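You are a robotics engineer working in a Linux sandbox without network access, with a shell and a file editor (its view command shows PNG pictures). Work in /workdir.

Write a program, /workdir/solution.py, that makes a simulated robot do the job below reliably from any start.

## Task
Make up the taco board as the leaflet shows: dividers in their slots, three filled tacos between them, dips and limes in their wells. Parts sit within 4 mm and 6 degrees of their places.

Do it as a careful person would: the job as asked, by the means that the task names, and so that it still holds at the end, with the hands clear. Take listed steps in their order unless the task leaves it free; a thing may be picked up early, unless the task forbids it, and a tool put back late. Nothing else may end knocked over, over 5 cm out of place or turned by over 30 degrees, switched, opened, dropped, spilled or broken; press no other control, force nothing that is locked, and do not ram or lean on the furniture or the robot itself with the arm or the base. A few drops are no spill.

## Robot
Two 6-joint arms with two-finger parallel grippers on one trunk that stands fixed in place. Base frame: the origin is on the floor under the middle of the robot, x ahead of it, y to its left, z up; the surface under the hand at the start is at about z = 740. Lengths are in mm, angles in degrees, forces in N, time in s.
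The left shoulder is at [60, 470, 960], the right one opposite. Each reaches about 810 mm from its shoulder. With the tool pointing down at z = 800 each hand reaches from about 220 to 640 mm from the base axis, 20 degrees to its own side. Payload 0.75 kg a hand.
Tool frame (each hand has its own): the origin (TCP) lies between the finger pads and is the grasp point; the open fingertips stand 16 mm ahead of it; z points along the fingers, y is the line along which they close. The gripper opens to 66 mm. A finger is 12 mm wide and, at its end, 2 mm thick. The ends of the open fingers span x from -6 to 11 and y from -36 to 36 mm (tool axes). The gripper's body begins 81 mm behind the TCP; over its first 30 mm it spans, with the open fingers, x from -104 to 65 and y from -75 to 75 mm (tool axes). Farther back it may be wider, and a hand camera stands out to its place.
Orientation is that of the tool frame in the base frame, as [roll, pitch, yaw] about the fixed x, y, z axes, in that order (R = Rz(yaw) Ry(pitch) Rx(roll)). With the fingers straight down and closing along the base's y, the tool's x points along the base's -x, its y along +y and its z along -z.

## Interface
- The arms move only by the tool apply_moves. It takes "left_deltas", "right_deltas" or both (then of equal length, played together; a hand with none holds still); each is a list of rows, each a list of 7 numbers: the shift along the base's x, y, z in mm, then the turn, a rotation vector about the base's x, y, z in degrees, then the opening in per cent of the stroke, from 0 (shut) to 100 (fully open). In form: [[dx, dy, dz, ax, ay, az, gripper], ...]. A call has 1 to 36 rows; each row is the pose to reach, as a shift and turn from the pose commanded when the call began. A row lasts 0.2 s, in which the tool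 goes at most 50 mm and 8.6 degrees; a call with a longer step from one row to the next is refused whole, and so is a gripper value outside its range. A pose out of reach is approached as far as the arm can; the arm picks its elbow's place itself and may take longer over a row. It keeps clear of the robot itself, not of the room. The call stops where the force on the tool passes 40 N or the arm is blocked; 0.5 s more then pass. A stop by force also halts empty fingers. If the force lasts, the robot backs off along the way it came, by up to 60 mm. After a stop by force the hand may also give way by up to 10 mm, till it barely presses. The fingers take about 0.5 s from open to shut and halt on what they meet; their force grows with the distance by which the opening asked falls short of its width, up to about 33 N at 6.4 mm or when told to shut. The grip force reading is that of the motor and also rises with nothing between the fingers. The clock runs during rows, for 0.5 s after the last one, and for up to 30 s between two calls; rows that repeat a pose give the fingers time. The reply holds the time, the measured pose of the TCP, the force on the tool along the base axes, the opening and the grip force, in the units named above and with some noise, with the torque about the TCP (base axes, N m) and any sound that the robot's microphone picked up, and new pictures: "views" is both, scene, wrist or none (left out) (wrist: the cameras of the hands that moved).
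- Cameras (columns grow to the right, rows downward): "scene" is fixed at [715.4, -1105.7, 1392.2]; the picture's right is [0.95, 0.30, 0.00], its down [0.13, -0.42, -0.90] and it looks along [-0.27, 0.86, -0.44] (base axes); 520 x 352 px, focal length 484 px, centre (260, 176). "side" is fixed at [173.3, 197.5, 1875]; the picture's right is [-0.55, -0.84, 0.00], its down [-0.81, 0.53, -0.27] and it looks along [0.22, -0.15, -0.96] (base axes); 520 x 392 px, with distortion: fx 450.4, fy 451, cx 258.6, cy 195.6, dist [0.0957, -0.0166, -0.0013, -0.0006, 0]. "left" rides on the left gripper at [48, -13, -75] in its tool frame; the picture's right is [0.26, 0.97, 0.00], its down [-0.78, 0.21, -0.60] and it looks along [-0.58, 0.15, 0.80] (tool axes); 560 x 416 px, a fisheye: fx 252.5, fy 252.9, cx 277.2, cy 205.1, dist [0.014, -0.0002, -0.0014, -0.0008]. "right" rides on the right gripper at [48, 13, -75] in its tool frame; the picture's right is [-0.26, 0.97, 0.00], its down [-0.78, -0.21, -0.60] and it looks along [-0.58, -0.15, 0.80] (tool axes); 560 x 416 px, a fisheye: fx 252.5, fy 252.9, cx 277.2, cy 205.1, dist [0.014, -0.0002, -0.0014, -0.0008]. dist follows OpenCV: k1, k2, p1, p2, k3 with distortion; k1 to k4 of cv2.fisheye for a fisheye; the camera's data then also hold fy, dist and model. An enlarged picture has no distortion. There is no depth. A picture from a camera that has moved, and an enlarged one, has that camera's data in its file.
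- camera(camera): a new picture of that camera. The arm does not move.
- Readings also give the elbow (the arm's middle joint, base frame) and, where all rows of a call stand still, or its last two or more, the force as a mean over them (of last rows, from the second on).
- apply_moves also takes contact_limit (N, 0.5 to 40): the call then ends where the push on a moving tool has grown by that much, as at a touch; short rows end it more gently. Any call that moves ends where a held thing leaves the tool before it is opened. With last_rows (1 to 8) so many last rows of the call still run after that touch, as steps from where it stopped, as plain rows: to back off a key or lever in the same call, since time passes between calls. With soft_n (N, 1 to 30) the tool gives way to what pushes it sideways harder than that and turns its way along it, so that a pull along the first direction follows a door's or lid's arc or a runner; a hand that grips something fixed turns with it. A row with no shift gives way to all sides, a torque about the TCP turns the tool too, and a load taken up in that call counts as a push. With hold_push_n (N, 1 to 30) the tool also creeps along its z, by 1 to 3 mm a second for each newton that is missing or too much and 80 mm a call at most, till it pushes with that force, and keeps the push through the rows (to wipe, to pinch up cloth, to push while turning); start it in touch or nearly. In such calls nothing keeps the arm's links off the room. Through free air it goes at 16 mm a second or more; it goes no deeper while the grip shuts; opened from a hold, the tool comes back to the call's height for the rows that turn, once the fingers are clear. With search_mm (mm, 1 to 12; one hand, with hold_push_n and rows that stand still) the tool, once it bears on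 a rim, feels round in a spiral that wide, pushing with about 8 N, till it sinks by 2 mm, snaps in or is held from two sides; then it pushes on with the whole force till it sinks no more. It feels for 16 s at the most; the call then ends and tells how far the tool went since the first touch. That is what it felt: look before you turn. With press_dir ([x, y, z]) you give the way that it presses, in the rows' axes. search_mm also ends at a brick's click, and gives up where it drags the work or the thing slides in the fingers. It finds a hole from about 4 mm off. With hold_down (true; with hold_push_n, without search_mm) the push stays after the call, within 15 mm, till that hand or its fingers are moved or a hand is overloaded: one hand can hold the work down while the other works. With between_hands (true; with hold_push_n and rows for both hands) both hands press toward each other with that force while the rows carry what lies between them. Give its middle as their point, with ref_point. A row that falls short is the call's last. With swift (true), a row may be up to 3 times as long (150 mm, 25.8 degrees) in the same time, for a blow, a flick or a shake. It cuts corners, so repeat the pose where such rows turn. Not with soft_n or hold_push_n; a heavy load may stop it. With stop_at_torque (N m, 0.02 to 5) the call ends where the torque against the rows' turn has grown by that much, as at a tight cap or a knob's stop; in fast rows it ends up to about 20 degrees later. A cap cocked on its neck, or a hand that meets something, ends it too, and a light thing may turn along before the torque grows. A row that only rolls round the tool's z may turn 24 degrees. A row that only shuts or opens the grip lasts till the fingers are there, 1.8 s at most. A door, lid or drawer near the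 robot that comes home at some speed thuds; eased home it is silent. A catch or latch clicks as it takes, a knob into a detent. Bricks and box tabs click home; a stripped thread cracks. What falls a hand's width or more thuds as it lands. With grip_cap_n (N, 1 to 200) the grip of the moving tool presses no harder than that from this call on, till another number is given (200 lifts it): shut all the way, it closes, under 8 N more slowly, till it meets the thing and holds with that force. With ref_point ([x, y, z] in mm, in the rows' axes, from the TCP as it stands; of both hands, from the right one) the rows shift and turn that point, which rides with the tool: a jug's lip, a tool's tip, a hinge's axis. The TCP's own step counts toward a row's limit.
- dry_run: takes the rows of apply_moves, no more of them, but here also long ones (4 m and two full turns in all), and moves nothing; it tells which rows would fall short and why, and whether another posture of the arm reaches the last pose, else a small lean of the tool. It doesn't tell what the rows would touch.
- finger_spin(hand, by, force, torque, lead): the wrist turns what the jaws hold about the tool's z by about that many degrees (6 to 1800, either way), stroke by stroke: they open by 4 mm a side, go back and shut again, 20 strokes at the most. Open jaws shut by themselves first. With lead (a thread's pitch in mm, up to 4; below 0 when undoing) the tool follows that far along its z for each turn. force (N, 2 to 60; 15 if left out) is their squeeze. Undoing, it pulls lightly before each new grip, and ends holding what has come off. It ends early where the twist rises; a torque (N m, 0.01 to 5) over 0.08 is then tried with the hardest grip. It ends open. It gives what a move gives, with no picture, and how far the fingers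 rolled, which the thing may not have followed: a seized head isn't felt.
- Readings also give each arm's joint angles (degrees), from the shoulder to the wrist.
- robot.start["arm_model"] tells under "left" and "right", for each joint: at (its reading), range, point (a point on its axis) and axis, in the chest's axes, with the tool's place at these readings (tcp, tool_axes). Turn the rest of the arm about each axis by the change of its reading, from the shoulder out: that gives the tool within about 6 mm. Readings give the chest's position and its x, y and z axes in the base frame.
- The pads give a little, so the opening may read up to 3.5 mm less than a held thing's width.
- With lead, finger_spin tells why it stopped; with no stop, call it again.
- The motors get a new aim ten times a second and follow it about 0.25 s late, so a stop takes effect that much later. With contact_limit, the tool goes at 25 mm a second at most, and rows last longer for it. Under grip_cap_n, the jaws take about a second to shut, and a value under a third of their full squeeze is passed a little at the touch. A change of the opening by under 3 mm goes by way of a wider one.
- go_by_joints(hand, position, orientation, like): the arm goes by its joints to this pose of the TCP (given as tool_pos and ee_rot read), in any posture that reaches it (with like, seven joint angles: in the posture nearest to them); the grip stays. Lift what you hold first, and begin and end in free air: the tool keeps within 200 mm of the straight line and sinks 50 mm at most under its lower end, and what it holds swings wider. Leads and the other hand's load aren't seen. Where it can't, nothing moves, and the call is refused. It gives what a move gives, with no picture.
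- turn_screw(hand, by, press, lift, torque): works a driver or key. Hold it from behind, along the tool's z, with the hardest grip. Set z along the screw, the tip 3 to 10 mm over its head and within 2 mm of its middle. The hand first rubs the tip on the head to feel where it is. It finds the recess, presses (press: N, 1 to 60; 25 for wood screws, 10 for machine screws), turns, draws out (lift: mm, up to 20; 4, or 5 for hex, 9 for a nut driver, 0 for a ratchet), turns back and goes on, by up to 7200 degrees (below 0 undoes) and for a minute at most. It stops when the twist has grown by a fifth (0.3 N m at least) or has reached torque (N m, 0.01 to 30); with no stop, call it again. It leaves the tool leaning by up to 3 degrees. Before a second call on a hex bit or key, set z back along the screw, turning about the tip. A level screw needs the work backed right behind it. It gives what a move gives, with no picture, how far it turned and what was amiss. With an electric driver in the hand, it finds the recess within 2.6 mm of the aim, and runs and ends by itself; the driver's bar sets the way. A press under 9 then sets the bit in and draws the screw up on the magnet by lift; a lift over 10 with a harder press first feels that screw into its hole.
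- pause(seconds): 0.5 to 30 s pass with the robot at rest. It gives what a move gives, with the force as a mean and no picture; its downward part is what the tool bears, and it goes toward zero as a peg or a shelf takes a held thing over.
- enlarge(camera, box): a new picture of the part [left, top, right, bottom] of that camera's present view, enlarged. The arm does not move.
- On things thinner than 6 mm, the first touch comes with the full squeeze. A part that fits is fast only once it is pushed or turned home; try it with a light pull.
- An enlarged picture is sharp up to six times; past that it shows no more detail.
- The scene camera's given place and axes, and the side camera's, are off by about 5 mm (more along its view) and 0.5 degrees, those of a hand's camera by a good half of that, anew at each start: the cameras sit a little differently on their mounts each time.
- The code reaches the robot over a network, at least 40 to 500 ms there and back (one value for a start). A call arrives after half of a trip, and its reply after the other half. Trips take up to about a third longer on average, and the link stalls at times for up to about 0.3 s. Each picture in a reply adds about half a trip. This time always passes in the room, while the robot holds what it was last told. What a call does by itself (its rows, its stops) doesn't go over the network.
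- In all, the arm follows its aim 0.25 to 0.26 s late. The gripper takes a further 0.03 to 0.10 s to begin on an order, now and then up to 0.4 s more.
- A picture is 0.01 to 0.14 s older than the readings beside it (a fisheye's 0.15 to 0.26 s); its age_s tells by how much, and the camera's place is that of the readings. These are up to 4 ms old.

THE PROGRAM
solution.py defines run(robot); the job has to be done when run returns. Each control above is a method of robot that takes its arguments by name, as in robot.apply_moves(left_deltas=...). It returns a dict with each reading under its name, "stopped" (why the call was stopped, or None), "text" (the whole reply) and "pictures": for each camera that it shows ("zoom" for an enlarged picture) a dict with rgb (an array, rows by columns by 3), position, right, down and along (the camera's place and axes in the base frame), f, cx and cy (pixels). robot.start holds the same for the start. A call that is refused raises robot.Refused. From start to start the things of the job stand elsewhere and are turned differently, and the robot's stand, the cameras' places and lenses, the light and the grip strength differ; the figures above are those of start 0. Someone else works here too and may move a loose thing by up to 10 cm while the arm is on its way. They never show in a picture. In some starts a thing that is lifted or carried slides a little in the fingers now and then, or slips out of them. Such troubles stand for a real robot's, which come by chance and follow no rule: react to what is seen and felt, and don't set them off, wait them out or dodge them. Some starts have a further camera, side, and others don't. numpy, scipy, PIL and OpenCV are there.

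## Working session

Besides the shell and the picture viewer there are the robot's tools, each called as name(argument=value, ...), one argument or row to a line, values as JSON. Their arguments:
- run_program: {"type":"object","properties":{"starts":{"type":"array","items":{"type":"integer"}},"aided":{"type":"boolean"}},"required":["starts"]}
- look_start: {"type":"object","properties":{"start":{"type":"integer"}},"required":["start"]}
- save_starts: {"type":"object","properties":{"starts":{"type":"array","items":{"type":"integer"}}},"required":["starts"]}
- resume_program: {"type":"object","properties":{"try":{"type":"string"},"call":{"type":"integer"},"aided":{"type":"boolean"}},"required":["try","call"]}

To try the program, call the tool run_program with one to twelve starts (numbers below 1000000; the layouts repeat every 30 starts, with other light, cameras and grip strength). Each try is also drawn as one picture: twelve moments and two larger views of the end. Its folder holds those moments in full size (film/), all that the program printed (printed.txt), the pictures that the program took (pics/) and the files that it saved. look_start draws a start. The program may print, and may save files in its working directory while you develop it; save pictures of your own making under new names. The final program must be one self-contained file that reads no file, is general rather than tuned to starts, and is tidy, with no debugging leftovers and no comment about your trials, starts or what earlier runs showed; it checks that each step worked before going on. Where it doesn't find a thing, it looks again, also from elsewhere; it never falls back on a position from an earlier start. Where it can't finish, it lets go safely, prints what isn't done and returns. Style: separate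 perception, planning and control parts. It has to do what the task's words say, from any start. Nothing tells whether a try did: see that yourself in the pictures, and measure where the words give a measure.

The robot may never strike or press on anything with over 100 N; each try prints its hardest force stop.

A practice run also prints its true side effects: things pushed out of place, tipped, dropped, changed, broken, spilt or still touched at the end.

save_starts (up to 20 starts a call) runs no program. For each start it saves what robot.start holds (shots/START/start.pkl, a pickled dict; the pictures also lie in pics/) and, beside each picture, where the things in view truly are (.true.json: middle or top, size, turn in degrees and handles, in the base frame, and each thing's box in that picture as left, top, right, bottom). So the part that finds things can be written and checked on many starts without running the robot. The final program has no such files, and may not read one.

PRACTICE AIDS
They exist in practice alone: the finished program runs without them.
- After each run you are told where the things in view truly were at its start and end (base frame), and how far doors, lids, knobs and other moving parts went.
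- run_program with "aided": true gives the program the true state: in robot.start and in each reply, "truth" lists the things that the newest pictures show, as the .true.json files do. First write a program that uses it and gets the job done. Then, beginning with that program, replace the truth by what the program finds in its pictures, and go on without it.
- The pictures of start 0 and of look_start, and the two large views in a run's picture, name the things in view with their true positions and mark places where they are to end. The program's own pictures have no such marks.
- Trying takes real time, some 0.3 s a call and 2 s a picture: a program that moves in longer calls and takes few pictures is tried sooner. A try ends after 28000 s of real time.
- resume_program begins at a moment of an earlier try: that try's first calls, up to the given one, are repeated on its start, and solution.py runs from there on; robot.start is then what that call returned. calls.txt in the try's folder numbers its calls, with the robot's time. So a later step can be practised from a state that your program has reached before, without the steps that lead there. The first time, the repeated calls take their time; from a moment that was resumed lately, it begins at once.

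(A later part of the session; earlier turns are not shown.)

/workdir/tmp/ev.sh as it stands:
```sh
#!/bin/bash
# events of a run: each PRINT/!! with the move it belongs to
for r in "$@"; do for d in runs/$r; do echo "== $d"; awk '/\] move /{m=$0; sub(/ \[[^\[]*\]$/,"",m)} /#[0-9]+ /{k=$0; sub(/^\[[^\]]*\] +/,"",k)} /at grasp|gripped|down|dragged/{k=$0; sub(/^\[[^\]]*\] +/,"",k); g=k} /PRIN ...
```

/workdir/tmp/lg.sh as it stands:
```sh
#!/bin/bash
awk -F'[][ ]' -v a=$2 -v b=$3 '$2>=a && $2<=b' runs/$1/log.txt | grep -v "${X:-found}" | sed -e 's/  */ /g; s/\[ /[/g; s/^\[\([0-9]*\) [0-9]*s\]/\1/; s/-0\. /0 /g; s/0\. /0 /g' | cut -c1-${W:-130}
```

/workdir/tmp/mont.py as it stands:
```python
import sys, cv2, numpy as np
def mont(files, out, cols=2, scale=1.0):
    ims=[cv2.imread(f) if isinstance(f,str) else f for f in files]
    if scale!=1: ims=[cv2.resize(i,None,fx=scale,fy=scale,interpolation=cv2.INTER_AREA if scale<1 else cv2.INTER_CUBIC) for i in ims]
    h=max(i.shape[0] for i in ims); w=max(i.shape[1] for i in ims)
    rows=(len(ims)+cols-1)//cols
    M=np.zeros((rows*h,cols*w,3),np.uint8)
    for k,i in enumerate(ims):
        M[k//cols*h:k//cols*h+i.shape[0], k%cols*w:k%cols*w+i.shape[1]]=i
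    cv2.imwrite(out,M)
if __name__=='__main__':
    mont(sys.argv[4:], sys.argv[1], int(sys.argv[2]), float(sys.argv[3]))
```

run_program(
  starts=[49,34,54,62,42,39,35,48],
  aided=true,
)

```text
start 49: the program ran to its end; ended at 869 s after 206 calls; force stops 0; side effects: none; picture: runs/020_start49/film.png
truly, at the start (base frame, mm): taco board middle [429.0, 100.0, 752.0], turned -93.0 degrees; taco divider middle [359.0, 518.0, 766.0], turned -90.0 degrees; taco divider middle [359.0, 458.0, 766.0], turned -90.0 degrees; taco divider middle [359.0, 398.0, 766.0], turned -90.0 degrees; taco divider middle [359.0, 338.0, 766.0], turned -90.0 degrees; stand-up shell middle [480.0, 527.0, 774.0], turned -90.0 degrees; taco meat portion middle [562.0, -113.0, 754.0], turned 101.0 degrees; cheese stick middle [547.0, -181.0, 750.0], turned -90.0 degrees; tomato slice middle [271.0, 50.0, 746.0], turned -23.0 degrees; stand-up shell middle [584.0, 494.0, 774.0], turned 4.0 degrees; taco meat portion middle [710.0, -181.0, 750.0], turned 24.0 degrees; cheese stick middle [429.0, -184.0, 750.0], turned -90.0 degrees; avocado slice middle [340.0, -139.0, 750.0], turned 174.0 degrees; stand-up shell middle [497.0, 341.0, 774.0], turned 55.0 degrees; taco meat portion middle [541.0, -280.0, 754.0], turned 2.0 degrees; cheese stick middle [429.0, -240.0, 750.0], turned -90.0 degrees
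truly, at the end (base frame, mm): taco board middle [430.0, 100.0, 752.0], turned -94.0 degrees; taco divider middle [463.0, 98.0, 776.0], turned -93.0 degrees; taco divider middle [468.0, 165.0, 776.0], turned -94.0 degrees; taco divider middle [472.0, 233.0, 776.0], turned -94.0 degrees; taco divider middle [458.0, 30.0, 776.0], turned -94.0 degrees; stand-up shell middle [469.0, 200.0, 794.0], turned -93.0 degrees; taco meat portion middle [467.0, 129.0, 777.0], turned -93.0 degrees; cheese stick middle [547.0, -181.0, 750.0], turned -90.0 degrees; tomato slice middle [271.0, 50.0, 746.0], turned -23.0 degrees; stand-up shell middle [460.0, 63.0, 794.0], turned -93.0 degrees; taco meat portion middle [741.0, -134.0, 750.0], turned 48.0 degrees; cheese stick middle [429.0, -184.0, 750.0], turned -90.0 degrees; avocado slice middle [340.0, -139.0, 750.0], turned 174.0 degrees; stand-up shell middle [465.0, 130.0, 794.0], turned 89.0 degrees; taco meat portion middle [469.0, 200.0, 777.0], turned 88.0 degrees; cheese stick middle [429.0, -240.0, 750.0], turned -90.0 degrees

start 34: the program ran to its end; ended at 1095 s after 298 calls; force stops 0; side effects: none; picture: runs/020_start34/film.png
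truly, at the start (base frame, mm): taco board middle [507.0, 212.0, 752.0], turned -90.0 degrees; taco divider middle [409.0, 618.0, 766.0], turned -90.0 degrees; taco divider middle [409.0, 558.0, 766.0], turned -90.0 degrees; taco divider middle [409.0, 498.0, 766.0], turned -90.0 degrees; taco divider middle [409.0, 438.0, 766.0], turned -90.0 degrees; stand-up shell middle [569.0, 613.0, 774.0], turned -90.0 degrees; taco meat portion middle [658.0, 62.0, 750.0], turned -179.0 degrees; cheese stick middle [479.0, -28.0, 750.0], turned -90.0 degrees; tomato slice middle [339.0, 144.0, 746.0], turned -168.0 degrees; stand-up shell middle [569.0, 528.0, 774.0], turned -90.0 degrees; taco meat portion middle [614.0, -40.0, 754.0], turned 61.0 degrees; cheese stick middle [479.0, -84.0, 750.0], turned -90.0 degrees; avocado slice middle [379.0, -84.0, 750.0], turned -90.0 degrees; stand-up shell middle [569.0, 443.0, 774.0], turned -90.0 degrees; taco meat portion middle [597.0, -140.0, 754.0], turned -90.0 degrees; cheese stick middle [479.0, -140.0, 750.0], turned -90.0 degrees
truly, at the end (base frame, mm): taco board middle [509.0, 211.0, 752.0], turned -90.0 degrees; taco divider middle [542.0, 143.0, 776.0], turned -90.0 degrees; taco divider middle [541.0, 211.0, 776.0], turned -90.0 degrees; taco divider middle [541.0, 279.0, 776.0], turned -90.0 degrees; taco divider middle [541.0, 347.0, 776.0], turned -89.0 degrees; stand-up shell middle [543.0, 177.0, 794.0], turned -89.0 degrees; taco meat portion middle [541.0, 177.0, 777.0], turned -89.0 degrees; cheese stick middle [541.0, 312.0, 793.0], turned -90.0 degrees; tomato slice middle [339.0, 144.0, 746.0], turned -168.0 degrees; stand-up shell middle [542.0, 245.0, 794.0], turned -89.0 degrees; taco meat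 portion middle [543.0, 246.0, 777.0], turned 91.0 degrees; cheese stick middle [542.0, 243.0, 793.0], turned -90.0 degrees; avocado slice middle [379.0, -84.0, 750.0], turned -90.0 degrees; stand-up shell middle [541.0, 312.0, 794.0], turned -89.0 degrees; taco meat portion middle [541.0, 313.0, 777.0], turned 91.0 degrees; cheese stick middle [156.0, 69.0, 52.0], turned 16.0 degrees

start 54: the program ran to its end; ended at 878 s after 222 calls; force stops 0; side effects: none; picture: runs/020_start54/film.png
truly, at the start (base frame, mm): taco board middle [553.0, 147.0, 752.0], turned -89.0 degrees; taco divider middle [409.0, 568.0, 766.0], turned -90.0 degrees; taco divider middle [409.0, 508.0, 766.0], turned -90.0 degrees; taco divider middle [409.0, 448.0, 766.0], turned -90.0 degrees; taco divider middle [409.0, 388.0, 766.0], turned -90.0 degrees; stand-up shell middle [377.0, 670.0, 770.0], turned -68.0 degrees; taco meat portion middle [602.0, -112.0, 754.0], turned 4.0 degrees; cheese stick middle [479.0, -78.0, 750.0], turned -90.0 degrees; tomato slice middle [333.0, 213.0, 746.0], turned 111.0 degrees; stand-up shell middle [569.0, 478.0, 774.0], turned -90.0 degrees; taco meat portion middle [745.0, -230.0, 750.0], turned -152.0 degrees; cheese stick middle [331.0, 107.0, 746.0], turned -22.0 degrees; avocado slice middle [379.0, -134.0, 750.0], turned -90.0 degrees; stand-up shell middle [553.0, 401.0, 774.0], turned -102.0 degrees; taco meat portion middle [538.0, -166.0, 754.0], turned 16.0 degrees; cheese stick middle [443.0, -195.0, 750.0], turned 105.0 degrees
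truly, at the end (base frame, mm): taco board middle [553.0, 147.0, 752.0], turned -89.0 degrees; taco divider middle [583.0, 283.0, 776.0], turned -89.0 degrees; taco divider middle [586.0, 148.0, 776.0], turned -89.0 degrees; taco divider middle [588.0, 79.0, 776.0], turned 91.0 degrees; taco divider middle [585.0, 215.0, 776.0], turned -89.0 degrees; stand-up shell middle [589.0, 113.0, 794.0], turned -88.0 degrees; taco meat portion middle [586.0, 183.0, 777.0], turned 94.0 degrees; cheese stick middle [479.0, -78.0, 750.0], turned -90.0 degrees; tomato slice middle [333.0, 213.0, 746.0], turned 111.0 degrees; stand-up shell middle [586.0, 183.0, 794.0], turned -87.0 degrees; taco meat portion middle [766.0, -241.0, 750.0], turned -160.0 degrees; cheese stick middle [331.0, 107.0, 746.0], turned -22.0 degrees; avocado slice middle [379.0, -134.0, 750.0], turned -90.0 degrees; stand-up shell middle [583.0, 250.0, 794.0], turned -89.0 degrees; taco meat portion middle [583.0, 250.0, 777.0], turned 92.0 degrees; cheese stick middle [443.0, -195.0, 750.0], turned 105.0 degrees

start 62: the program ran to its end; ended at 1435 s after 434 calls; force stops 0; side effects: none; picture: runs/020_start62/film.png
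truly, at the start (base frame, mm): taco board middle [535.0, 106.0, 752.0], turned -91.0 degrees; taco divider middle [427.0, 501.0, 766.0], turned -74.0 degrees; taco divider middle [409.0, 458.0, 766.0], turned -90.0 degrees; taco divider middle [409.0, 398.0, 766.0], turned -90.0 degrees; taco divider middle [409.0, 338.0, 766.0], turned -90.0 degrees; stand-up shell middle [569.0, 513.0, 774.0], turned -90.0 degrees; taco meat portion middle [621.0, -135.0, 754.0], turned -92.0 degrees; cheese stick middle [479.0, -128.0, 750.0], turned -90.0 degrees; tomato slice middle [347.0, 98.0, 746.0], turned -149.0 degrees; stand-up shell middle [569.0, 428.0, 774.0], turned -90.0 degrees; taco meat portion middle [597.0, -184.0, 754.0], turned -90.0 degrees; cheese stick middle [460.0, -177.0, 750.0], turned 86.0 degrees; avocado slice middle [386.0, -209.0, 750.0], turned -176.0 degrees; stand-up shell middle [569.0, 343.0, 774.0], turned -90.0 degrees; taco meat portion middle [735.0, -248.0, 750.0], turned -172.0 degrees; cheese stick middle [479.0, -240.0, 750.0], turned -90.0 degrees
truly, at the end (base frame, mm): taco board middle [535.0, 106.0, 752.0], turned -91.0 degrees; taco divider middle [569.0, 105.0, 776.0], turned 89.0 degrees; taco divider middle [568.0, 37.0, 776.0], turned 89.0 degrees; taco divider middle [571.0, 241.0, 776.0], turned -91.0 degrees; taco divider middle [570.0, 173.0, 776.0], turned -91.0 degrees; stand-up shell middle [572.0, 206.0, 794.0], turned -91.0 degrees; taco meat portion middle [569.0, 138.0, 777.0], turned 88.0 degrees; cheese stick middle [565.0, 72.0, 793.0], turned 85.0 degrees; tomato slice middle [572.0, 206.0, 805.0], turned -92.0 degrees; stand-up shell middle [569.0, 139.0, 794.0], turned -91.0 degrees; taco meat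 portion middle [571.0, 207.0, 777.0], turned 87.0 degrees; cheese stick middle [571.0, 138.0, 793.0], turned -91.0 degrees; avocado slice middle [569.0, 140.0, 805.0], turned -92.0 degrees; stand-up shell middle [569.0, 72.0, 794.0], turned -91.0 degrees; taco meat portion middle [569.0, 72.0, 777.0], turned -92.0 degrees; cheese stick middle [572.0, 207.0, 793.0], turned 88.0 degrees

start 42: the program ran to its end; ended at 1261 s after 362 calls; force stops 0; side effects: none; picture: runs/020_start42/film.png
truly, at the start (base frame, mm): taco board middle [424.0, 98.0, 752.0], turned -90.0 degrees; taco divider middle [359.0, 518.0, 766.0], turned -90.0 degrees; taco divider middle [359.0, 458.0, 766.0], turned -90.0 degrees; taco divider middle [359.0, 398.0, 766.0], turned -90.0 degrees; taco divider middle [390.0, 327.0, 766.0], turned -74.0 degrees; stand-up shell middle [519.0, 513.0, 774.0], turned -90.0 degrees; taco meat portion middle [596.0, -164.0, 754.0], turned 180.0 degrees; cheese stick middle [348.0, -416.0, 746.0], turned -33.0 degrees; tomato slice middle [267.0, -59.0, 746.0], turned 80.0 degrees; stand-up shell middle [337.0, 631.0, 770.0], turned 124.0 degrees; taco meat portion middle [611.0, 28.0, 750.0], turned -8.0 degrees; cheese stick middle [429.0, -184.0, 750.0], turned -90.0 degrees; avocado slice middle [329.0, -184.0, 750.0], turned -90.0 degrees; stand-up shell middle [519.0, 343.0, 774.0], turned -90.0 degrees; taco meat portion middle [535.0, -233.0, 754.0], turned -179.0 degrees; cheese stick middle [370.0, -126.0, 750.0], turned -99.0 degrees
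truly, at the end (base frame, mm): taco board middle [424.0, 98.0, 752.0], turned -90.0 degrees; taco divider middle [456.0, 234.0, 776.0], turned -89.0 degrees; taco divider middle [457.0, 166.0, 776.0], turned -90.0 degrees; taco divider middle [457.0, 98.0, 776.0], turned -89.0 degrees; taco divider middle [458.0, 31.0, 776.0], turned -89.0 degrees; stand-up shell middle [457.0, 202.0, 794.0], turned -89.0 degrees; taco meat portion middle [458.0, 133.0, 777.0], turned -89.0 degrees; cheese stick middle [458.0, 67.0, 793.0], turned 92.0 degrees; tomato slice middle [457.0, 200.0, 805.0], turned -89.0 degrees; stand-up shell middle [458.0, 65.0, 794.0], turned 90.0 degrees; taco meat portion middle [457.0, 65.0, 777.0], turned 91.0 degrees; cheese stick middle [457.0, 200.0, 793.0], turned 86.0 degrees; avocado slice middle [457.0, 133.0, 805.0], turned -90.0 degrees; stand-up shell middle [458.0, 134.0, 794.0], turned -89.0 degrees; taco meat portion middle [457.0, 201.0, 777.0], turned -91.0 degrees; cheese stick middle [457.0, 134.0, 793.0], turned -89.0 degrees

start 39: the program ran to its end; ended at 1463 s after 391 calls; force stops 0; side effects: none; picture: runs/020_start39/film.png
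truly, at the start (base frame, mm): taco board middle [513.0, 43.0, 752.0], turned -92.0 degrees; taco divider middle [433.0, 468.0, 766.0], turned -145.0 degrees; taco divider middle [409.0, 408.0, 766.0], turned -90.0 degrees; taco divider middle [409.0, 348.0, 766.0], turned -90.0 degrees; taco divider middle [409.0, 288.0, 766.0], turned -90.0 degrees; stand-up shell middle [569.0, 463.0, 774.0], turned -90.0 degrees; taco meat portion middle [597.0, -178.0, 754.0], turned -90.0 degrees; cheese stick middle [497.0, -191.0, 750.0], turned -137.0 degrees; tomato slice middle [335.0, -99.0, 746.0], turned -24.0 degrees; stand-up shell middle [569.0, 378.0, 774.0], turned -90.0 degrees; taco meat portion middle [597.0, -234.0, 754.0], turned -90.0 degrees; cheese stick middle [388.0, -477.0, 746.0], turned -132.0 degrees; avocado slice middle [311.0, -289.0, 746.0], turned 7.0 degrees; stand-up shell middle [332.0, 124.0, 770.0], turned 19.0 degrees; taco meat portion middle [597.0, -290.0, 754.0], turned -90.0 degrees; cheese stick middle [479.0, -290.0, 750.0], turned -90.0 degrees
truly, at the end (base frame, mm): taco board middle [514.0, 43.0, 752.0], turned -93.0 degrees; taco divider middle [547.0, 42.0, 776.0], turned -92.0 degrees; taco divider middle [544.0, -27.0, 776.0], turned 87.0 degrees; taco divider middle [551.0, 108.0, 776.0], turned -93.0 degrees; taco divider middle [553.0, 177.0, 776.0], turned -93.0 degrees; stand-up shell middle [553.0, 143.0, 794.0], turned -89.0 degrees; taco meat portion middle [546.0, 5.0, 777.0], turned -92.0 degrees; cheese stick middle [547.0, 5.0, 793.0], turned -93.0 degrees; tomato slice middle [545.0, 6.0, 805.0], turned -92.0 degrees; stand-up shell middle [548.0, 75.0, 794.0], turned -94.0 degrees; taco meat portion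 middle [547.0, 76.0, 777.0], turned 86.0 degrees; cheese stick middle [548.0, 73.0, 793.0], turned 85.0 degrees; avocado slice middle [548.0, 74.0, 805.0], turned -94.0 degrees; stand-up shell middle [546.0, 6.0, 794.0], turned 88.0 degrees; taco meat portion middle [550.0, 143.0, 777.0], turned 92.0 degrees; cheese stick middle [553.0, 144.0, 793.0], turned 89.0 degrees

start 35: the program ran to its end; ended at 1298 s after 360 calls; force stops 0; side effects: none; picture: runs/020_start35/film.png
truly, at the start (base frame, mm): taco board middle [505.0, 59.0, 752.0], turned -88.0 degrees; taco divider middle [409.0, 468.0, 766.0], turned -90.0 degrees; taco divider middle [409.0, 408.0, 766.0], turned -90.0 degrees; taco divider middle [434.0, 349.0, 766.0], turned -81.0 degrees; taco divider middle [409.0, 288.0, 766.0], turned -90.0 degrees; stand-up shell middle [569.0, 463.0, 774.0], turned -90.0 degrees; taco meat portion middle [758.0, -281.0, 750.0], turned 166.0 degrees; cheese stick middle [604.0, -187.0, 750.0], turned -114.0 degrees; tomato slice middle [368.0, -213.0, 750.0], turned 179.0 degrees; stand-up shell middle [569.0, 378.0, 774.0], turned -90.0 degrees; taco meat portion middle [442.0, -482.0, 750.0], turned 81.0 degrees; cheese stick middle [463.0, -203.0, 750.0], turned -23.0 degrees; avocado slice middle [335.0, 176.0, 746.0], turned -174.0 degrees; stand-up shell middle [561.0, 299.0, 774.0], turned -75.0 degrees; taco meat portion middle [597.0, -290.0, 754.0], turned -90.0 degrees; cheese stick middle [479.0, -290.0, 750.0], turned -90.0 degrees
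truly, at the end (base frame, mm): taco board middle [505.0, 58.0, 752.0], turned -88.0 degrees; taco divider middle [534.0, 195.0, 776.0], turned -88.0 degrees; taco divider middle [540.0, -8.0, 776.0], turned 92.0 degrees; taco divider middle [537.0, 127.0, 776.0], turned -88.0 degrees; taco divider middle [539.0, 59.0, 776.0], turned -88.0 degrees; stand-up shell middle [535.0, 162.0, 794.0], turned -89.0 degrees; taco meat portion middle [541.0, 24.0, 777.0], turned -89.0 degrees; cheese stick middle [540.0, 24.0, 793.0], turned -88.0 degrees; tomato slice middle [535.0, 161.0, 805.0], turned -90.0 degrees; stand-up shell middle [537.0, 94.0, 794.0], turned -87.0 degrees; taco meat portion middle [534.0, 163.0, 777.0], turned -89.0 degrees; cheese stick middle [538.0, 92.0, 793.0], turned 91.0 degrees; avocado slice middle [538.0, 93.0, 805.0], turned -88.0 degrees; stand-up shell middle [541.0, 26.0, 794.0], turned -88.0 degrees; taco meat portion middle [539.0, 95.0, 777.0], turned 92.0 degrees; cheese stick middle [536.0, 162.0, 793.0], turned 92.0 degrees

start 48: the program ran to its end; ended at 2006 s after 532 calls; force stops 0; side effects: none; picture: runs/020_start48/film.png
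truly, at the start (base frame, mm): taco board middle [468.0, 97.0, 752.0], turned -91.0 degrees; taco divider middle [359.0, 518.0, 766.0], turned -90.0 degrees; taco divider middle [359.0, 458.0, 766.0], turned -90.0 degrees; taco divider middle [369.0, 413.0, 766.0], turned 88.0 degrees; taco divider middle [367.0, 347.0, 766.0], turned 82.0 degrees; stand-up shell middle [519.0, 513.0, 774.0], turned -90.0 degrees; taco meat portion middle [547.0, -128.0, 754.0], turned -90.0 degrees; cheese stick middle [429.0, -128.0, 750.0], turned -90.0 degrees; tomato slice middle [302.0, -2.0, 746.0], turned 34.0 degrees; stand-up shell middle [519.0, 428.0, 774.0], turned -90.0 degrees; taco meat portion middle [651.0, -214.0, 750.0], turned -164.0 degrees; cheese stick middle [384.0, -316.0, 750.0], turned -84.0 degrees; avocado slice middle [314.0, -229.0, 750.0], turned 70.0 degrees; stand-up shell middle [519.0, 343.0, 774.0], turned -90.0 degrees; taco meat portion middle [547.0, -240.0, 754.0], turned -90.0 degrees; cheese stick middle [429.0, -240.0, 750.0], turned -90.0 degrees
truly, at the end (base frame, mm): taco board middle [462.0, 105.0, 752.0], turned -96.0 degrees; taco divider middle [495.0, 102.0, 776.0], turned -96.0 degrees; taco divider middle [487.0, 34.0, 776.0], turned -96.0 degrees; taco divider middle [502.0, 168.0, 776.0], turned 84.0 degrees; taco divider middle [510.0, 236.0, 776.0], turned 84.0 degrees; stand-up shell middle [505.0, 203.0, 794.0], turned -95.0 degrees; taco meat portion middle [506.0, 203.0, 777.0], turned 84.0 degrees; cheese stick middle [490.0, 68.0, 793.0], turned 86.0 degrees; tomato slice middle [504.0, 204.0, 805.0], turned -97.0 degrees; stand-up shell middle [499.0, 135.0, 794.0], turned -96.0 degrees; taco meat portion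 middle [497.0, 135.0, 777.0], turned -95.0 degrees; cheese stick middle [500.0, 133.0, 793.0], turned 85.0 degrees; avocado slice middle [498.0, 134.0, 805.0], turned -97.0 degrees; stand-up shell middle [490.0, 69.0, 794.0], turned -94.0 degrees; taco meat portion middle [492.0, 70.0, 777.0], turned 86.0 degrees; cheese stick middle [505.0, 202.0, 793.0], turned 84.0 degrees
```

```bash
cd /workdir && W=150 N=14 tmp/ev.sh '020_*'
```

```text
== runs/020_start34
[120 430s] move meat left carry-final 2.23 39.0 [329.5 82.7 740. ] [542.8 316.4 767.6] [180. 0. -8.]
 [121 434s] the meat stands otherwise than expected. <#69 locate meat [-7.5 1.4 0.2 -0. 0. -1.4] 0.45 0.92 1.0>
[183 638s] move cheese left carry-final 1.62 38.0 [330.4 65. 740. ] [542.7 248.2 786.9] [180. 0. 0.]
 [189 661s] !! heard: thud / stopped in row 22 (left hand): the held thing left the tool; the commanded pose is now the measured one <gripped 23.7 [-1
 [191 667s] the cheese slipped out of the fingers. <gripped 23.7 [-1.3 -1.7 -1.5]>
[217 772s] move cheese left carry-final 1.61 38.0 [332.2 50. 740. ] [542.7 248.2 786.9] [-0. 0. 0.]
 [226 803s] no cheese is in sight and in reach. <#146 layer meat [-0.5 -1.5 -0.1 0. -0. -0.9] 0.56 0.06 0.27>
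[239 850s] move cheese left drag-final 4.47 0.0 [560.9 190.8 787.1] [549.5 182.6 787.1] [15. 0. -24.]
 [240 859s] the cheese is not where it was expected. <#147 locate cheese [-20.4 -23. 0.1 0. -0. -2.6] 0.28 0.01 0.47>
 [255 916s] no cheese is in sight and in reach. <#147 locate cheese [-20.4 -23. 0.1 0. -0. -2.6] 0.28 0.01 0.47>
 [268 970s] no cheese is in sight and in reach. <#147 locate cheese [-20.4 -23. 0.1 0. -0. -2.6] 0.28 0.01 0.47>
[281 1022s] move cheese left drag-final 6.28 0.0 [559.8 191.2 787.1] [549.5 182.6 787.1] [15. 0. -30.]
 [282 1030s] the cheese is not where it was expected. <#148 locate cheese [-15.6 -9.5 -0.2 -0. 0. -0.3] 0.29 -0.27 0.93>
 [298 1095s] Not in place: cheese, tomato slice, avocado slice, tomato slice, lime, lime, salsa dip, cream dip. <#148 locate cheese [-15.6 -9.5 -0.2 -
== runs/020_start35
[180 633s] move meat right carry 3.1 39.0 [600.3 -291.6 744. ] [330. 0. 740.] [-0. 0. -8.]
 [181 637s] the meat stands otherwise than expected. <#96 locate meat [-8.7 -1.6 -0.3 -0. 0. 0.3] 0.55 0.95 1.0>
[288 1018s] move tomato slice right carry 1.51 39.0 [369.1 -216.8 744. ] [330. -16. 740.] [180. 0. 0.]
 [289 1025s] the tomato slice stands otherwise than expected. <#175 locate tomato slice [-1.1 -7. 0.1 -0. -0. -0.4] 0.59 0.81 1.0>
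[311 1097s] move avocado slice left carry-final 1.49 39.0 [330.1 166.7 740. ] [535.1 88. 799.5] [-0. 0. -8.]
 [320 1132s] no tomato slice is in sight and in reach. <#206 layer cheese [-0. 1.4 0.1 -0. 0. -1.7] 0.35 0.06 0.76>
 [333 1184s] no tomato slice is in sight and in reach. <#206 layer cheese [-0. 1.4 0.1 -0. 0. -1.7] 0.35 0.06 0.76>
 [346 1237s] no tomato slice is in sight and in reach. <#206 layer cheese [-0. 1.4 0.1 -0. 0. -1.7] 0.35 0.06 0.76>
 [360 1298s] Not in place: tomato slice, lime, lime, salsa dip, cream dip. <#206 layer cheese [-0. 1.4 0.1 -0. 0. -1.7] 0.35 0.06 0.76>
 [360 1298s] end; wall 1848.03 cpu 72.53 <#206 layer cheese [-0. 1.4 0.1 -0. 0. -1.7] 0.35 0.06 0.76>
== runs/020_start39
[296 1137s] move avocado slice left carry-final 1.42 39.0 [345.7 -31.4 740. ] [547.9 79.4 799.3] [-0. 0. -16.]
 [299 1149s] the avocado slice is not where it was expected. <#205 locate avocado slice [0.9 0.4 -0.6 0. 0. 1.9] 0.21 0.82 1.0>
[334 1275s] move lime right carry-final 3.02 60.0 [457.5 -362.6 744. ] [441.6 151.9 754. ] [90. 0. -46.]
 [335 1282s] the lime stands otherwise than expected. <#238 locate lime [1.5 6.3 -1.2 0. -0. 0. ] 0.58 0.88 0.99>
[372 1398s] move cream dip right carry-final 0.32 66.0 [540.9 -361. 744. ] [451.3 -71. 754.8] [15. 0. -8.]
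 [391 1463s] The taco board is made up. <#301 locate cream dip [-0.3 -0.4 0. -0. -0. 0. ] 0.91 0.58 0.72>
 [391 1463s] end; wall 2161.59 cpu 86.75 <#301 locate cream dip [-0.3 -0.4 0. -0. -0. 0. ] 0.91 0.58 0.72>
== runs/020_start42
[219 790s] move cheese right carry-final 4.92 38.0 [346.2 -415.8 740. ] [456.6 63.1 787. ] [-0. 0. 40.]
 [231 830s] the cheese is not where it was expected. <#153 locate cheese [-1.3 -2. 0.1 0. 0. 3.2] 0.29 -0.05 1.0>
[344 1203s] move cream dip right carry-final 0.37 66.0 [318.8 -293.2 744. ] [364.7 -22.6 754.3] [30. 0. 0.]
 [362 1261s] The taco board is made up. <#274 locate cream dip [-1.1 -0.9 -0.1 0. -0. -0. ] 0.79 0.74 0.72>
 [362 1261s] end; wall 1844.86 cpu 77.3 <#274 locate cream dip [-1.1 -0.9 -0.1 0. -0. -0. ] 0.79 0.74 0.72>
== runs/020_start48
[67 278s] move divider left carry-final 1.24 32.0 [348.3 460.1 744. ] [501.5 29.9 754.4] [-0. 0. 16.]
 [80 335s] the divider can't be placed as it is held. <#35 held-slid divider [-1.7 0.5 -5.2 -0.9 4.3 0.9] 0.87 0.49 0.6>
[167 629s] move meat right carry 4.9 34.0 [546.6 -236.4 744. ] [282. 64. 740.] [-0. 0. 8.]
 [173 649s] !! stopped in row 21 (right hand): the held thing left the tool; the commanded pose is now the measured one <gripped 24.3 [-1.1 1. -1.5]>
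 [175 656s] the meat slipped out of the fingers. <gripped 24.3 [-1.1 1. -1.5]>
[201 775s] move meat left carry-final 2.28 39.0 [313.7 78.7 740. ] [502.9 131.9 767.7] [180. 0. 0.]
 [216 821s] no meat is in sight and in reach. <#116 locate meat [-0.1 -0.1 -0.1 -0. -0. 0.3] 0.7 0.43 1.0>
[230 885s] move meat right carry 3.16 39.0 [536.3 -177.8 744. ] [314. 80. 740.] [-0. 0. -16.]
 [231 890s] the meat stands otherwise than expected. <#117 locate meat [3.4 -8.9 0.1 -0. -0. 12.3] 0.24 0.68 0.7>
[231 890s] move meat right carry 3.13 39.0 [540.3 -186.5 744. ] [314. 80. 740.] [-0. 0. -16.]
 [232 894s] the meat stands otherwise than expected. <#118 locate meat [-0.4 6.2 0. 0. 0. -8.9] 0.33 0.61 0.62>
[232 894s] move meat right carry 3.15 39.0 [538.2 -180.6 744. ] [314. 80. 740.] [-0. 0. -16.]
 [235 905s] the meat is not where it was expected. <#120 locate meat [0.6 -1.7 0.1 0. 0. -2.2] 0.18 0.31 0.67>
[237 915s] move meat right carry 3.16 39.0 [536.7 -176.9 744. ] [314. 80. 740.] [-0. 0. -16.]
== runs/020_start49
[145 601s] move meat right carry 14.92 39.0 [717.9 -179.5 740. ] [353.4 128.3 764.6] [-132. 16. -36.]
 [152 627s] the fingers missed the meat. <gripped 0.0 [8.3 5.1 3. ]>
[152 627s] move meat right carry 16.02 39.0 [733.9 -168.8 740. ] [353.4 128.3 764.6] [-132. 16. -46.]
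 [159 653s] the fingers missed the meat. <gripped 0.0 [10. 3.8 2.3]>
[159 653s] move meat right carry 17.07 39.0 [740.8 -157. 740. ] [354.7 152.2 764.6] [-132. 16. -50.]
 [167 680s] the fingers missed the meat. <gripped 0.0 [6.6 -0.6 -0.2]>
 [167 680s] no meat is in sight and in reach. <#102 locate meat [13.1 -20.6 -0.5 -0. 0. 2.7] 0.34 0.95 0.92>
 [179 734s] no meat is in sight and in reach. <#102 locate meat [13.1 -20.6 -0.5 -0. 0. 2.7] 0.34 0.95 0.92>
 [192 795s] no meat is in sight and in reach. <#102 locate meat [13.1 -20.6 -0.5 -0. 0. 2.7] 0.34 0.95 0.92>
 [206 868s] Not in place: meat, cheese, cheese, cheese, tomato slice, avocado slice, tomato slice, lime, lime, salsa dip, cream dip. <#102 locate meat
 [206 868s] end; wall 1339.22 cpu 73.62 <#102 locate meat [13.1 -20.6 -0.5 -0. 0. 2.7] 0.34 0.95 0.92>
== runs/020_start54
[157 611s] move meat right carry 15.85 39.0 [748.6 -223.9 740. ] [378. 64. 740.] [-132. 16. -41.]
 [164 633s] the fingers missed the meat. <at grasp [3. -0. 8.1] [0. -0.6 -0.3]>
[164 633s] move meat right carry 18.26 39.0 [752.8 -223.8 740. ] [378. 80. 740.] [-132. 16. -46.]
 [169 652s] the fingers missed the meat. <at grasp [2.6 0.8 8. ] [0.4 -0.7 -0.5]>
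[169 652s] move meat right carry 19.91 39.0 [755.1 -223.9 740. ] [378. 80. 740.] [-132. 16. -50.]
 [175 673s] the fingers missed the meat. <at grasp [1.4 1.1 8.5] [0.5 -0.5 -0.2]>
[175 673s] move meat right carry 21.24 35.0 [759.2 -227.6 740. ] [394. 96. 740.] [-132. 16. -50.]
 [183 699s] the fingers missed the meat. <gripped 0.0 [0.5 0.4 -0.3]>
 [183 699s] no meat is in sight and in reach. <#108 locate meat [-20. -7.5 -0.3 -0. -0. -10.7] 0.6 0.76 0.86>
 [195 751s] no meat is in sight and in reach. <#108 locate meat [-20. -7.5 -0.3 -0. -0. -10.7] 0.6 0.76 0.86>
 [208 808s] no meat is in sight and in reach. <#108 locate meat [-20. -7.5 -0.3 -0. -0. -10.7] 0.6 0.76 0.86>
 [222 878s] Not in place: meat, cheese, cheese, cheese, tomato slice, avocado slice, tomato slice, lime, lime, salsa dip, cream dip. <#108 locate meat
 [222 878s] end; wall 1289.21 cpu 77.15 <#108 locate meat [-20. -7.5 -0.3 -0. -0. -10.7] 0.6 0.76 0.86>
== runs/020_start62
[160 567s] move meat right carry 12.24 62.0 [733.8 -240.8 740. ] [362. 0. 740.] [-48. -8. -41.]
 [165 583s] the fingers missed the meat. <at grasp [2.5 1.5 5.4] [-0. -0.7 -0. ]>
[214 751s] move cheese right carry 2.05 38.0 [458.2 -173.2 744. ] [330. 0. 740.] [-0. 0. -8.]
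 [222 772s] !! stopped in row 12 (right hand): the held thing left the tool; the commanded pose is now the measured one <gripped 23.5 [1.8 1.8 1. ]>
 [224 778s] the cheese slipped out of the fingers. <gripped 23.5 [1.8 1.8 1. ]>
[419 1379s] move cream dip right carry-final 0.65 66.0 [460.3 -427.9 740. ] [472.1 -9.7 753.8] [-30. 0. -16.]
 [434 1435s] The taco board is made up. <#320 locate cream dip [-3.8 0.1 -0.1 0. 0. 0. ] 0.77 0.72 0.72>
 [434 1435s] end; wall 2188.59 cpu 83.56 <#320 locate cream dip [-3.8 0.1 -0.1 0. 0. 0. ] 0.77 0.72 0.72>
```

```bash
cd /workdir && tmp/lg.sh 020_start34 176 217 | cut -c1-170 | head -50; sed -n 186,192p runs/020_start34/calls.txt | cut -c1-200
```

```text
176 #124 locate cheese [0.3 0.5 1.5 0 0 -0.1] 0.43 0.87 1.0
177 at grasp [-1.3 -0.2 -2.3] [0 0.5 0 ]
178 gripped 23.6 [-0.2 0.2 -2.1]
179 carried [-0.3 0.2 0.4] 23.6
179 #125 held-slid cheese [-0.6 0.2 2.9 0.1 -0.8 0.1] 0.76 0.87 0.66
181 opened 34.5 [0.5 0.3 0.1]
182 #126 locate cheese [-0.6 -0.7 0.5 0 0 -0.3] 0.55 0.78 1.0
183 move cheese left carry-final 1.62 38.0 [330.4 65. 740 ] [542.7 248.2 786.9] [180 0 0.] [0 0 4.]
184 #127 tray tray [-2.5 -2.6 0.1 0 0 0.7] 0.35 0.55 0.49
184 #128 locate cheese [-3.8 -5.5 -0.1 0 0 -0.3] 0.73 0.81 1.0
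186 #129 locate cheese [-0.3 0.1 1. 0 0 0 ] 0.65 0.88 1.0
187 at grasp [-0.4 0.4 1. ] [0.2 0.1 -0.1]
188 gripped 23.7 [-1.3 -1.7 -1.5]
189 !! heard: thud / stopped in row 22 (left hand): the held thing left the tool; the commanded pose is now the measured one
190 opened 8.0 [-0.3 0.2 -0.2]
191 PRINT Looking again: the cheese slipped out of the fingers.
207 move cheese right carry 2.43 38.0 [479.2 -81. 744. ] [330 48. 740.] [0 0 -8.] [0.4 0 4.4]
208 #130 locate cheese [1. 0.4 0.5 0 0 1.1] 0.39 0.85 1.0
210 #131 locate cheese [0 0 2.1 0 0 -0.4] 0.6 0.94 1.0
211 at grasp [1.7 3.3 1.1] [0.3 0.1 0.3]
212 gripped 23.7 [1.6 2.9 0.5]
213 carried [1. 3.4 2.5] 23.7
213 #132 held-slid cheese [0 -0.1 3.1 0 -0.7 0.1] 0.81 0.94 0.67
215 opened 34.4 [0.1 0 0 ]
216 #133 locate cheese [0.4 -1.2 0.6 0 0 0.1] 0.6 0.87 1.0
217 move cheese left carry-final 1.61 38.0 [332.2 50 740 ] [542.7 248.2 786.9] [0 0 0.] [0 0 4.]
186 651.5 s apply_moves
187 653.6 s apply_moves
188 656.0 s apply_moves
189 661.1 s apply_moves
190 662.5 s apply_moves
191 666.7 s apply_moves
192 672.1 s apply_moves
```

View /workdir/runs/020_start34/film.png

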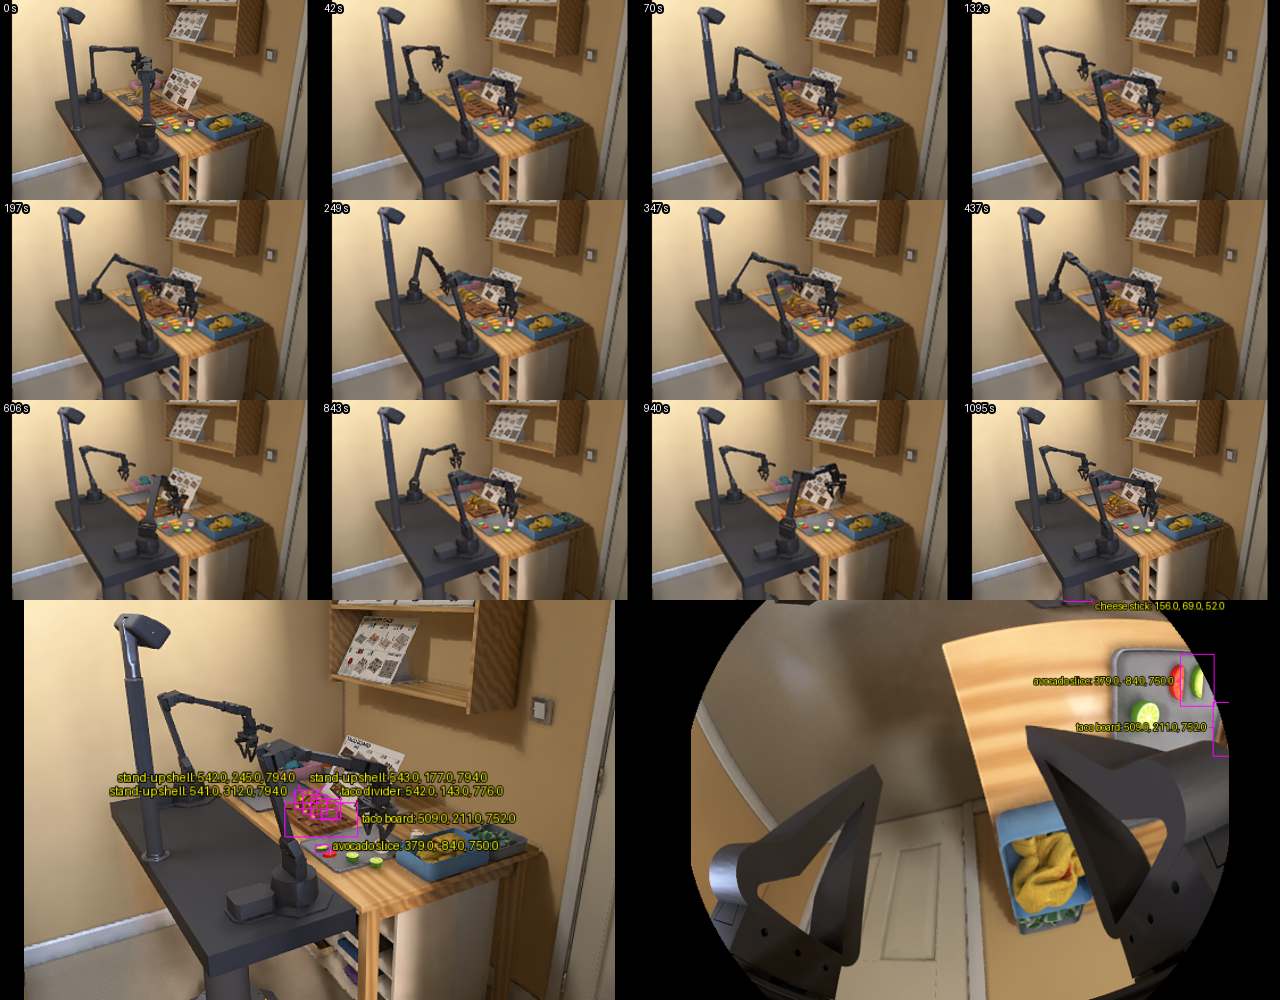

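```bash
cd /workdir && cat tmp/dev.py | head -40; grep -l "left the tool" runs/*/log.txt | wc -l; ls runs | wc -l
```

```text
import sys,pickle,glob,time,os; sys.path.insert(0,'/workdir/tmp')
from mont import mont
for _f in sorted(glob.glob('/workdir/src/[a-y]_*.py')): exec(compile(open(_f).read(),_f,'exec'))
np.set_printoptions(precision=2,suppress=True,linewidth=220)
NAMES={'taco board':BOARD,'taco divider':DIVIDER,'stand-up shell':SHELL,'taco meat portion':MEAT,'cheese stick':CHEESE,'tomato slice':TOMATO,'avocado slice':AVOCADO}
def true_things(tr): return [Thing(NAMES[t['name']],shift(*t['centre'][:2],t['foot_top_z'][0])@turn(Z,t['yaw']+90)) for t in tr if t['name'] in NAMES]
def draw(view,things,scale=1,crop=None,text=None,others=None,col=(255,0,255)):
    im=cv2.resize(view.rgb[:,:,::-1],None,fx=scale,fy=scale,interpolation=cv2.INTER_CUBIC)
    for t in things:
        c=Contour(view,t.kind,t.pose,[o for o in (things if others is None else others) if o is not t])
        for p,o in zip(c.pixels,c.outline):
            x,y=np.round((p+.5)*scale-.5).astype(int); im[y:y+1+(scale>1.9),x:x+1+(scale>1.9)]=col if o else (255,255,0)
    if crop is not None:
        P,r=crop; c=(view.project(P[None])[0]*scale); im=cv2.getRectSubPix(im,(r,r),(float(round(c[0]))+.5,float(round(c[1]))+.5))
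    if text: cv2.putText(im,text,(2,12),0,.42,(0,0,0),3); cv2.putText(im,text,(2,12),0,.42,(255,255,255),1)
    return im
def survey_runs():
    E=pickle.load(open('/workdir/tmp/boot.pkl','rb'))
    for f in sorted(glob.glob('runs/00[89]_*/log.pkl')):
        st,L=pickle.load(open(f,'rb')); arms={s:ArmModel(s,st) for s in('left','right')}
        for s,a in arms.items(): a.errors=np.delete(E[f,s],[6,7,8])
        yield f[14:16],st,arms,L
def mkviews(arms,L): return [View(arms[l['side']],l['joints'],l['opening'],l['picture']) for l in L]
def cal_runs(only=None):
    C=pickle.load(open('/workdir/tmp/cal2.pkl','rb'))
    for f in sorted(glob.glob('runs/00[89]_*/log.pkl')):
        name=f[14:16]
        if only and name not in only: continue
        st,L=pickle.load(open(f,'rb')); arms={s:ArmModel(s,st) for s in('left','right')}; b,E=C[name]
        for s,a in arms.items(): a.errors,a.balance=E[s]
        T=true_things(st['truth']); M=b@inv(T[0].pose)
        for t in T: t.pose=M@t.pose
        yield name,arms,T,mkviews(arms,L)
def ortho(V,z=750,pitch=1.5):
    xs, ys = np.arange(950,130,-pitch), np.arange(900,-860,-pitch); P=grid(xs,ys,[z]).reshape(len(xs),len(ys),3); tot=0;w=1e-12
    for v in V:
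        p=v.project(P); t=sample(v.free,p)*((v.eye[Z]-z)/norm(v.eye-P,axis=2))**20; tot=tot+t[...,None]*sample(v.rgb,p)*v.arm.balance; w=w+t
    return np.clip(tot/w[...,None],0,255).astype(np.uint8)[:,:,::-1].copy(),lambda p:np.round(np.stack([(900-p[...,1])/pitch,(950-p[...,0])/pitch],-1)).astype(np.int32)
class Zoom(View):
    def __init__(self,p):
7
62
```

```bash
cd /workdir && sed -n 40,80p tmp/dev.py | cut -c1-220; for f in $(grep -l "left the tool" runs/*/log.txt); do echo $f; grep -E "\] move|left the tool" $f | grep -B1 "left the tool" | cut -c1-120; done
```

```text
    def __init__(self,p):
        self.p=p; View.__init__(self,None,None,66,dict(p,dist=[0,0,0,0]))
    def refresh(self):
        p=self.p; c=shift(*p['position']); u,_,v=np.linalg.svd(np.transpose([p['right'],p['down'],p['along']])); c[:3,:3]=u@v
        self.camera=c; self.eye=origin(c); self.cells=(self.rgb//6).astype(np.int32)@np.int32([43*43,43,1]); self.free=cv2.erode(np.ones(self.rgb.shape[:2],np.float32),np.ones((7,7)),borderValue=0)
    def project(self,P):
        l=(P-self.eye)@self.camera[:3,:3]; return l[...,:2]/np.maximum(l[...,2:],1)*self.focal+self.centre
    def ground(self,u,v,z):
        d=self.camera[:3,:3]@np.r_[(np.array([u,v])-self.centre)/self.focal,1]; return self.eye+d*(z-self.eye[2])/d[2]
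KN={k.name:k for k in(BOARD,TRAY,BINS,WALL,BEAM,ARM_FOOT,LEAFLET,DIVIDER,SHELL,MEAT,CHEESE,TOMATO,AVOCADO,LIME,CREAM,SALSA)}
def furn(name): return [Thing(KN[n],p) for n,p in pickle.load(open('/workdir/tmp/furn.pkl','rb'))[name]]
import json
def layout_truth(n):
    R={}
    for f in glob.glob(f'/workdir/shots/{n}/pics/*.true.json'):
        for t in json.load(open(f))['things']: R[t['name'],tuple(t['centre'])]=t
    return list(R.values())
def note(*a): pass
def sketch(*a): pass
def load_run(r):
    f=open(glob.glob(f'/workdir/runs/{r}*/views.pkl')[0],'rb'); st=pickle.load(f); V={}; S={}
    try:
        while True:
            d=pickle.load(f)
            if d['tag']=='view': V[d['n']]=d
            elif d['tag']=='state': st.setdefault('states',{})[d['n']]=d
            else: S[d['k']]=d
    except (EOFError,pickle.UnpicklingError): pass
    return st,V,S
def sk_view(st,V,s):
    a=ArmModel(s['side'],st if 'mount' not in s else dict(st,pictures={s['side']:dict(position=[0,0,0],right=[1,0,0],down=[0,1,0],along=[0,0,1])})); a.nominal_mount=s.get('mount',a.nominal_mount); a.errors,a.balance=s['e
    return v,KN[s['kind']],[Thing(KN[n],p) for n,p in s['others']]
def sk_draw(v,k,pose,oth,text,size=300):
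    P=v.project(apply(pose,k.shape.corners)); r=min(max(np.ptp(P,axis=0).max()*1.25,120),416); c=np.clip((P.max(0)+P.min(0))/2,r/2,[560-r/2,416-r/2]); sc=size/r
    im=cv2.warpAffine(v.rgb[:,:,::-1],np.array([[sc,0,size/2-sc*c[0]],[0,sc,size/2-sc*c[1]]]),(size,size),flags=cv2.INTER_CUBIC); C=Contour(v,k,pose,oth)
    for p,o in zip(C.pixels,C.outline):
        x,y=np.round((p-c)*sc+size/2-.5).astype(int)
        if 0<=x<size and 0<=y<size: im[y:y+2,x:x+2]=(255,0,255) if o else (255,200,0)
    cv2.putText(im,text,(2,12),0,.42,(0,0,0),3); cv2.putText(im,text,(2,12),0,.42,(255,255,255),1); return im

def state_scene(st,n):
runs/016_start33/log.txt
[325 1231s] move salsa dip right final 0.76 66.0 [ 260.6 -254.6  744. ] [486.5 -20.5 753.7] [105.   0. -16.] [-0.5  1.9 
[330 1250s]   !! stopped in row 20 (right hand): the held thing left the tool; the commanded pose is now the measured on
runs/016_start42/log.txt
[229 814s] move tomato slice left final 1.53 39.0 [264.8 -60.3 740. ] [456.5 198.8 798.4] [-0.  0.  0.] [0. 0. 4.]
[236 839s]   !! stopped in row 23 (left hand): the held thing left the tool; the commanded pose is now the measured one
--
[408 1385s] move cream dip right final 0.29 66.0 [ 318.7 -293.3  744. ] [366.1 -23.2 754.2] [30.  0.  0.] [ 0.  0. 18.]
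[414 1403s]   !! stopped in row 18 (right hand): the held thing left the tool; the commanded pose is now the measured on
runs/016_start90/log.txt
[340 1233s] move salsa dip right final 0.61 66.0 [ 576.2 -309.7  744. ] [519.2 -19.3 754.6] [ -0.   0. -16.] [ 1.9  0.  
[345 1250s]   !! stopped in row 20 (right hand): the held thing left the tool; the commanded pose is now the measured on
--
[383 1377s] move salsa dip right final 1.81 66.0 [ 579.9 -171.1  744. ] [515.9  25.  754. ] [ -0.   0. -36.] [ 4.1  0.  
[389 1393s]   !! stopped in row 12 (right hand): the held thing left the tool; the commanded pose is now the measured on
runs/019_start33/log.txt
[122 484s] move meat right carry 3.07 39.0 [ 519.  -323.6  744. ] [282. -16. 740.] [-0.  0. -8.] [ 0.3  0.  10.4]
[129 507s]   !! stopped in row 22 (right hand): the held thing left the tool; the commanded pose is now the measured one
runs/020_start34/log.txt
[183 638s] move cheese left carry-final 1.62 38.0 [330.4  65.  740. ] [542.7 248.2 786.9] [180.   0.   0.] [0. 0. 4.]
[189 661s]   !! heard: thud / stopped in row 22 (left hand): the held thing left the tool; the commanded pose is now the
runs/020_start48/log.txt
[167 629s] move meat right carry 4.9 34.0 [ 546.6 -236.4  744. ] [282.  64. 740.] [-0.  0.  8.] [15.7  0.  10.4]
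[173 649s]   !! stopped in row 21 (right hand): the held thing left the tool; the commanded pose is now the measured one
--
[309 1202s] move cheese right carry 2.12 38.0 [ 427.2 -123.8  744. ] [282.  80. 740.] [-0.  0. -8.] [0.4 0.  4.4]
[315 1224s]   !! stopped in row 21 (right hand): the held thing left the tool; the commanded pose is now the measured on
runs/020_start62/log.txt
[214 751s] move cheese right carry 2.05 38.0 [ 458.2 -173.2  744. ] [330.   0. 740.] [-0.  0. -8.] [0.4 0.  4.4]
[222 772s]   !! stopped in row 12 (right hand): the held thing left the tool; the commanded pose is now the measured one
```

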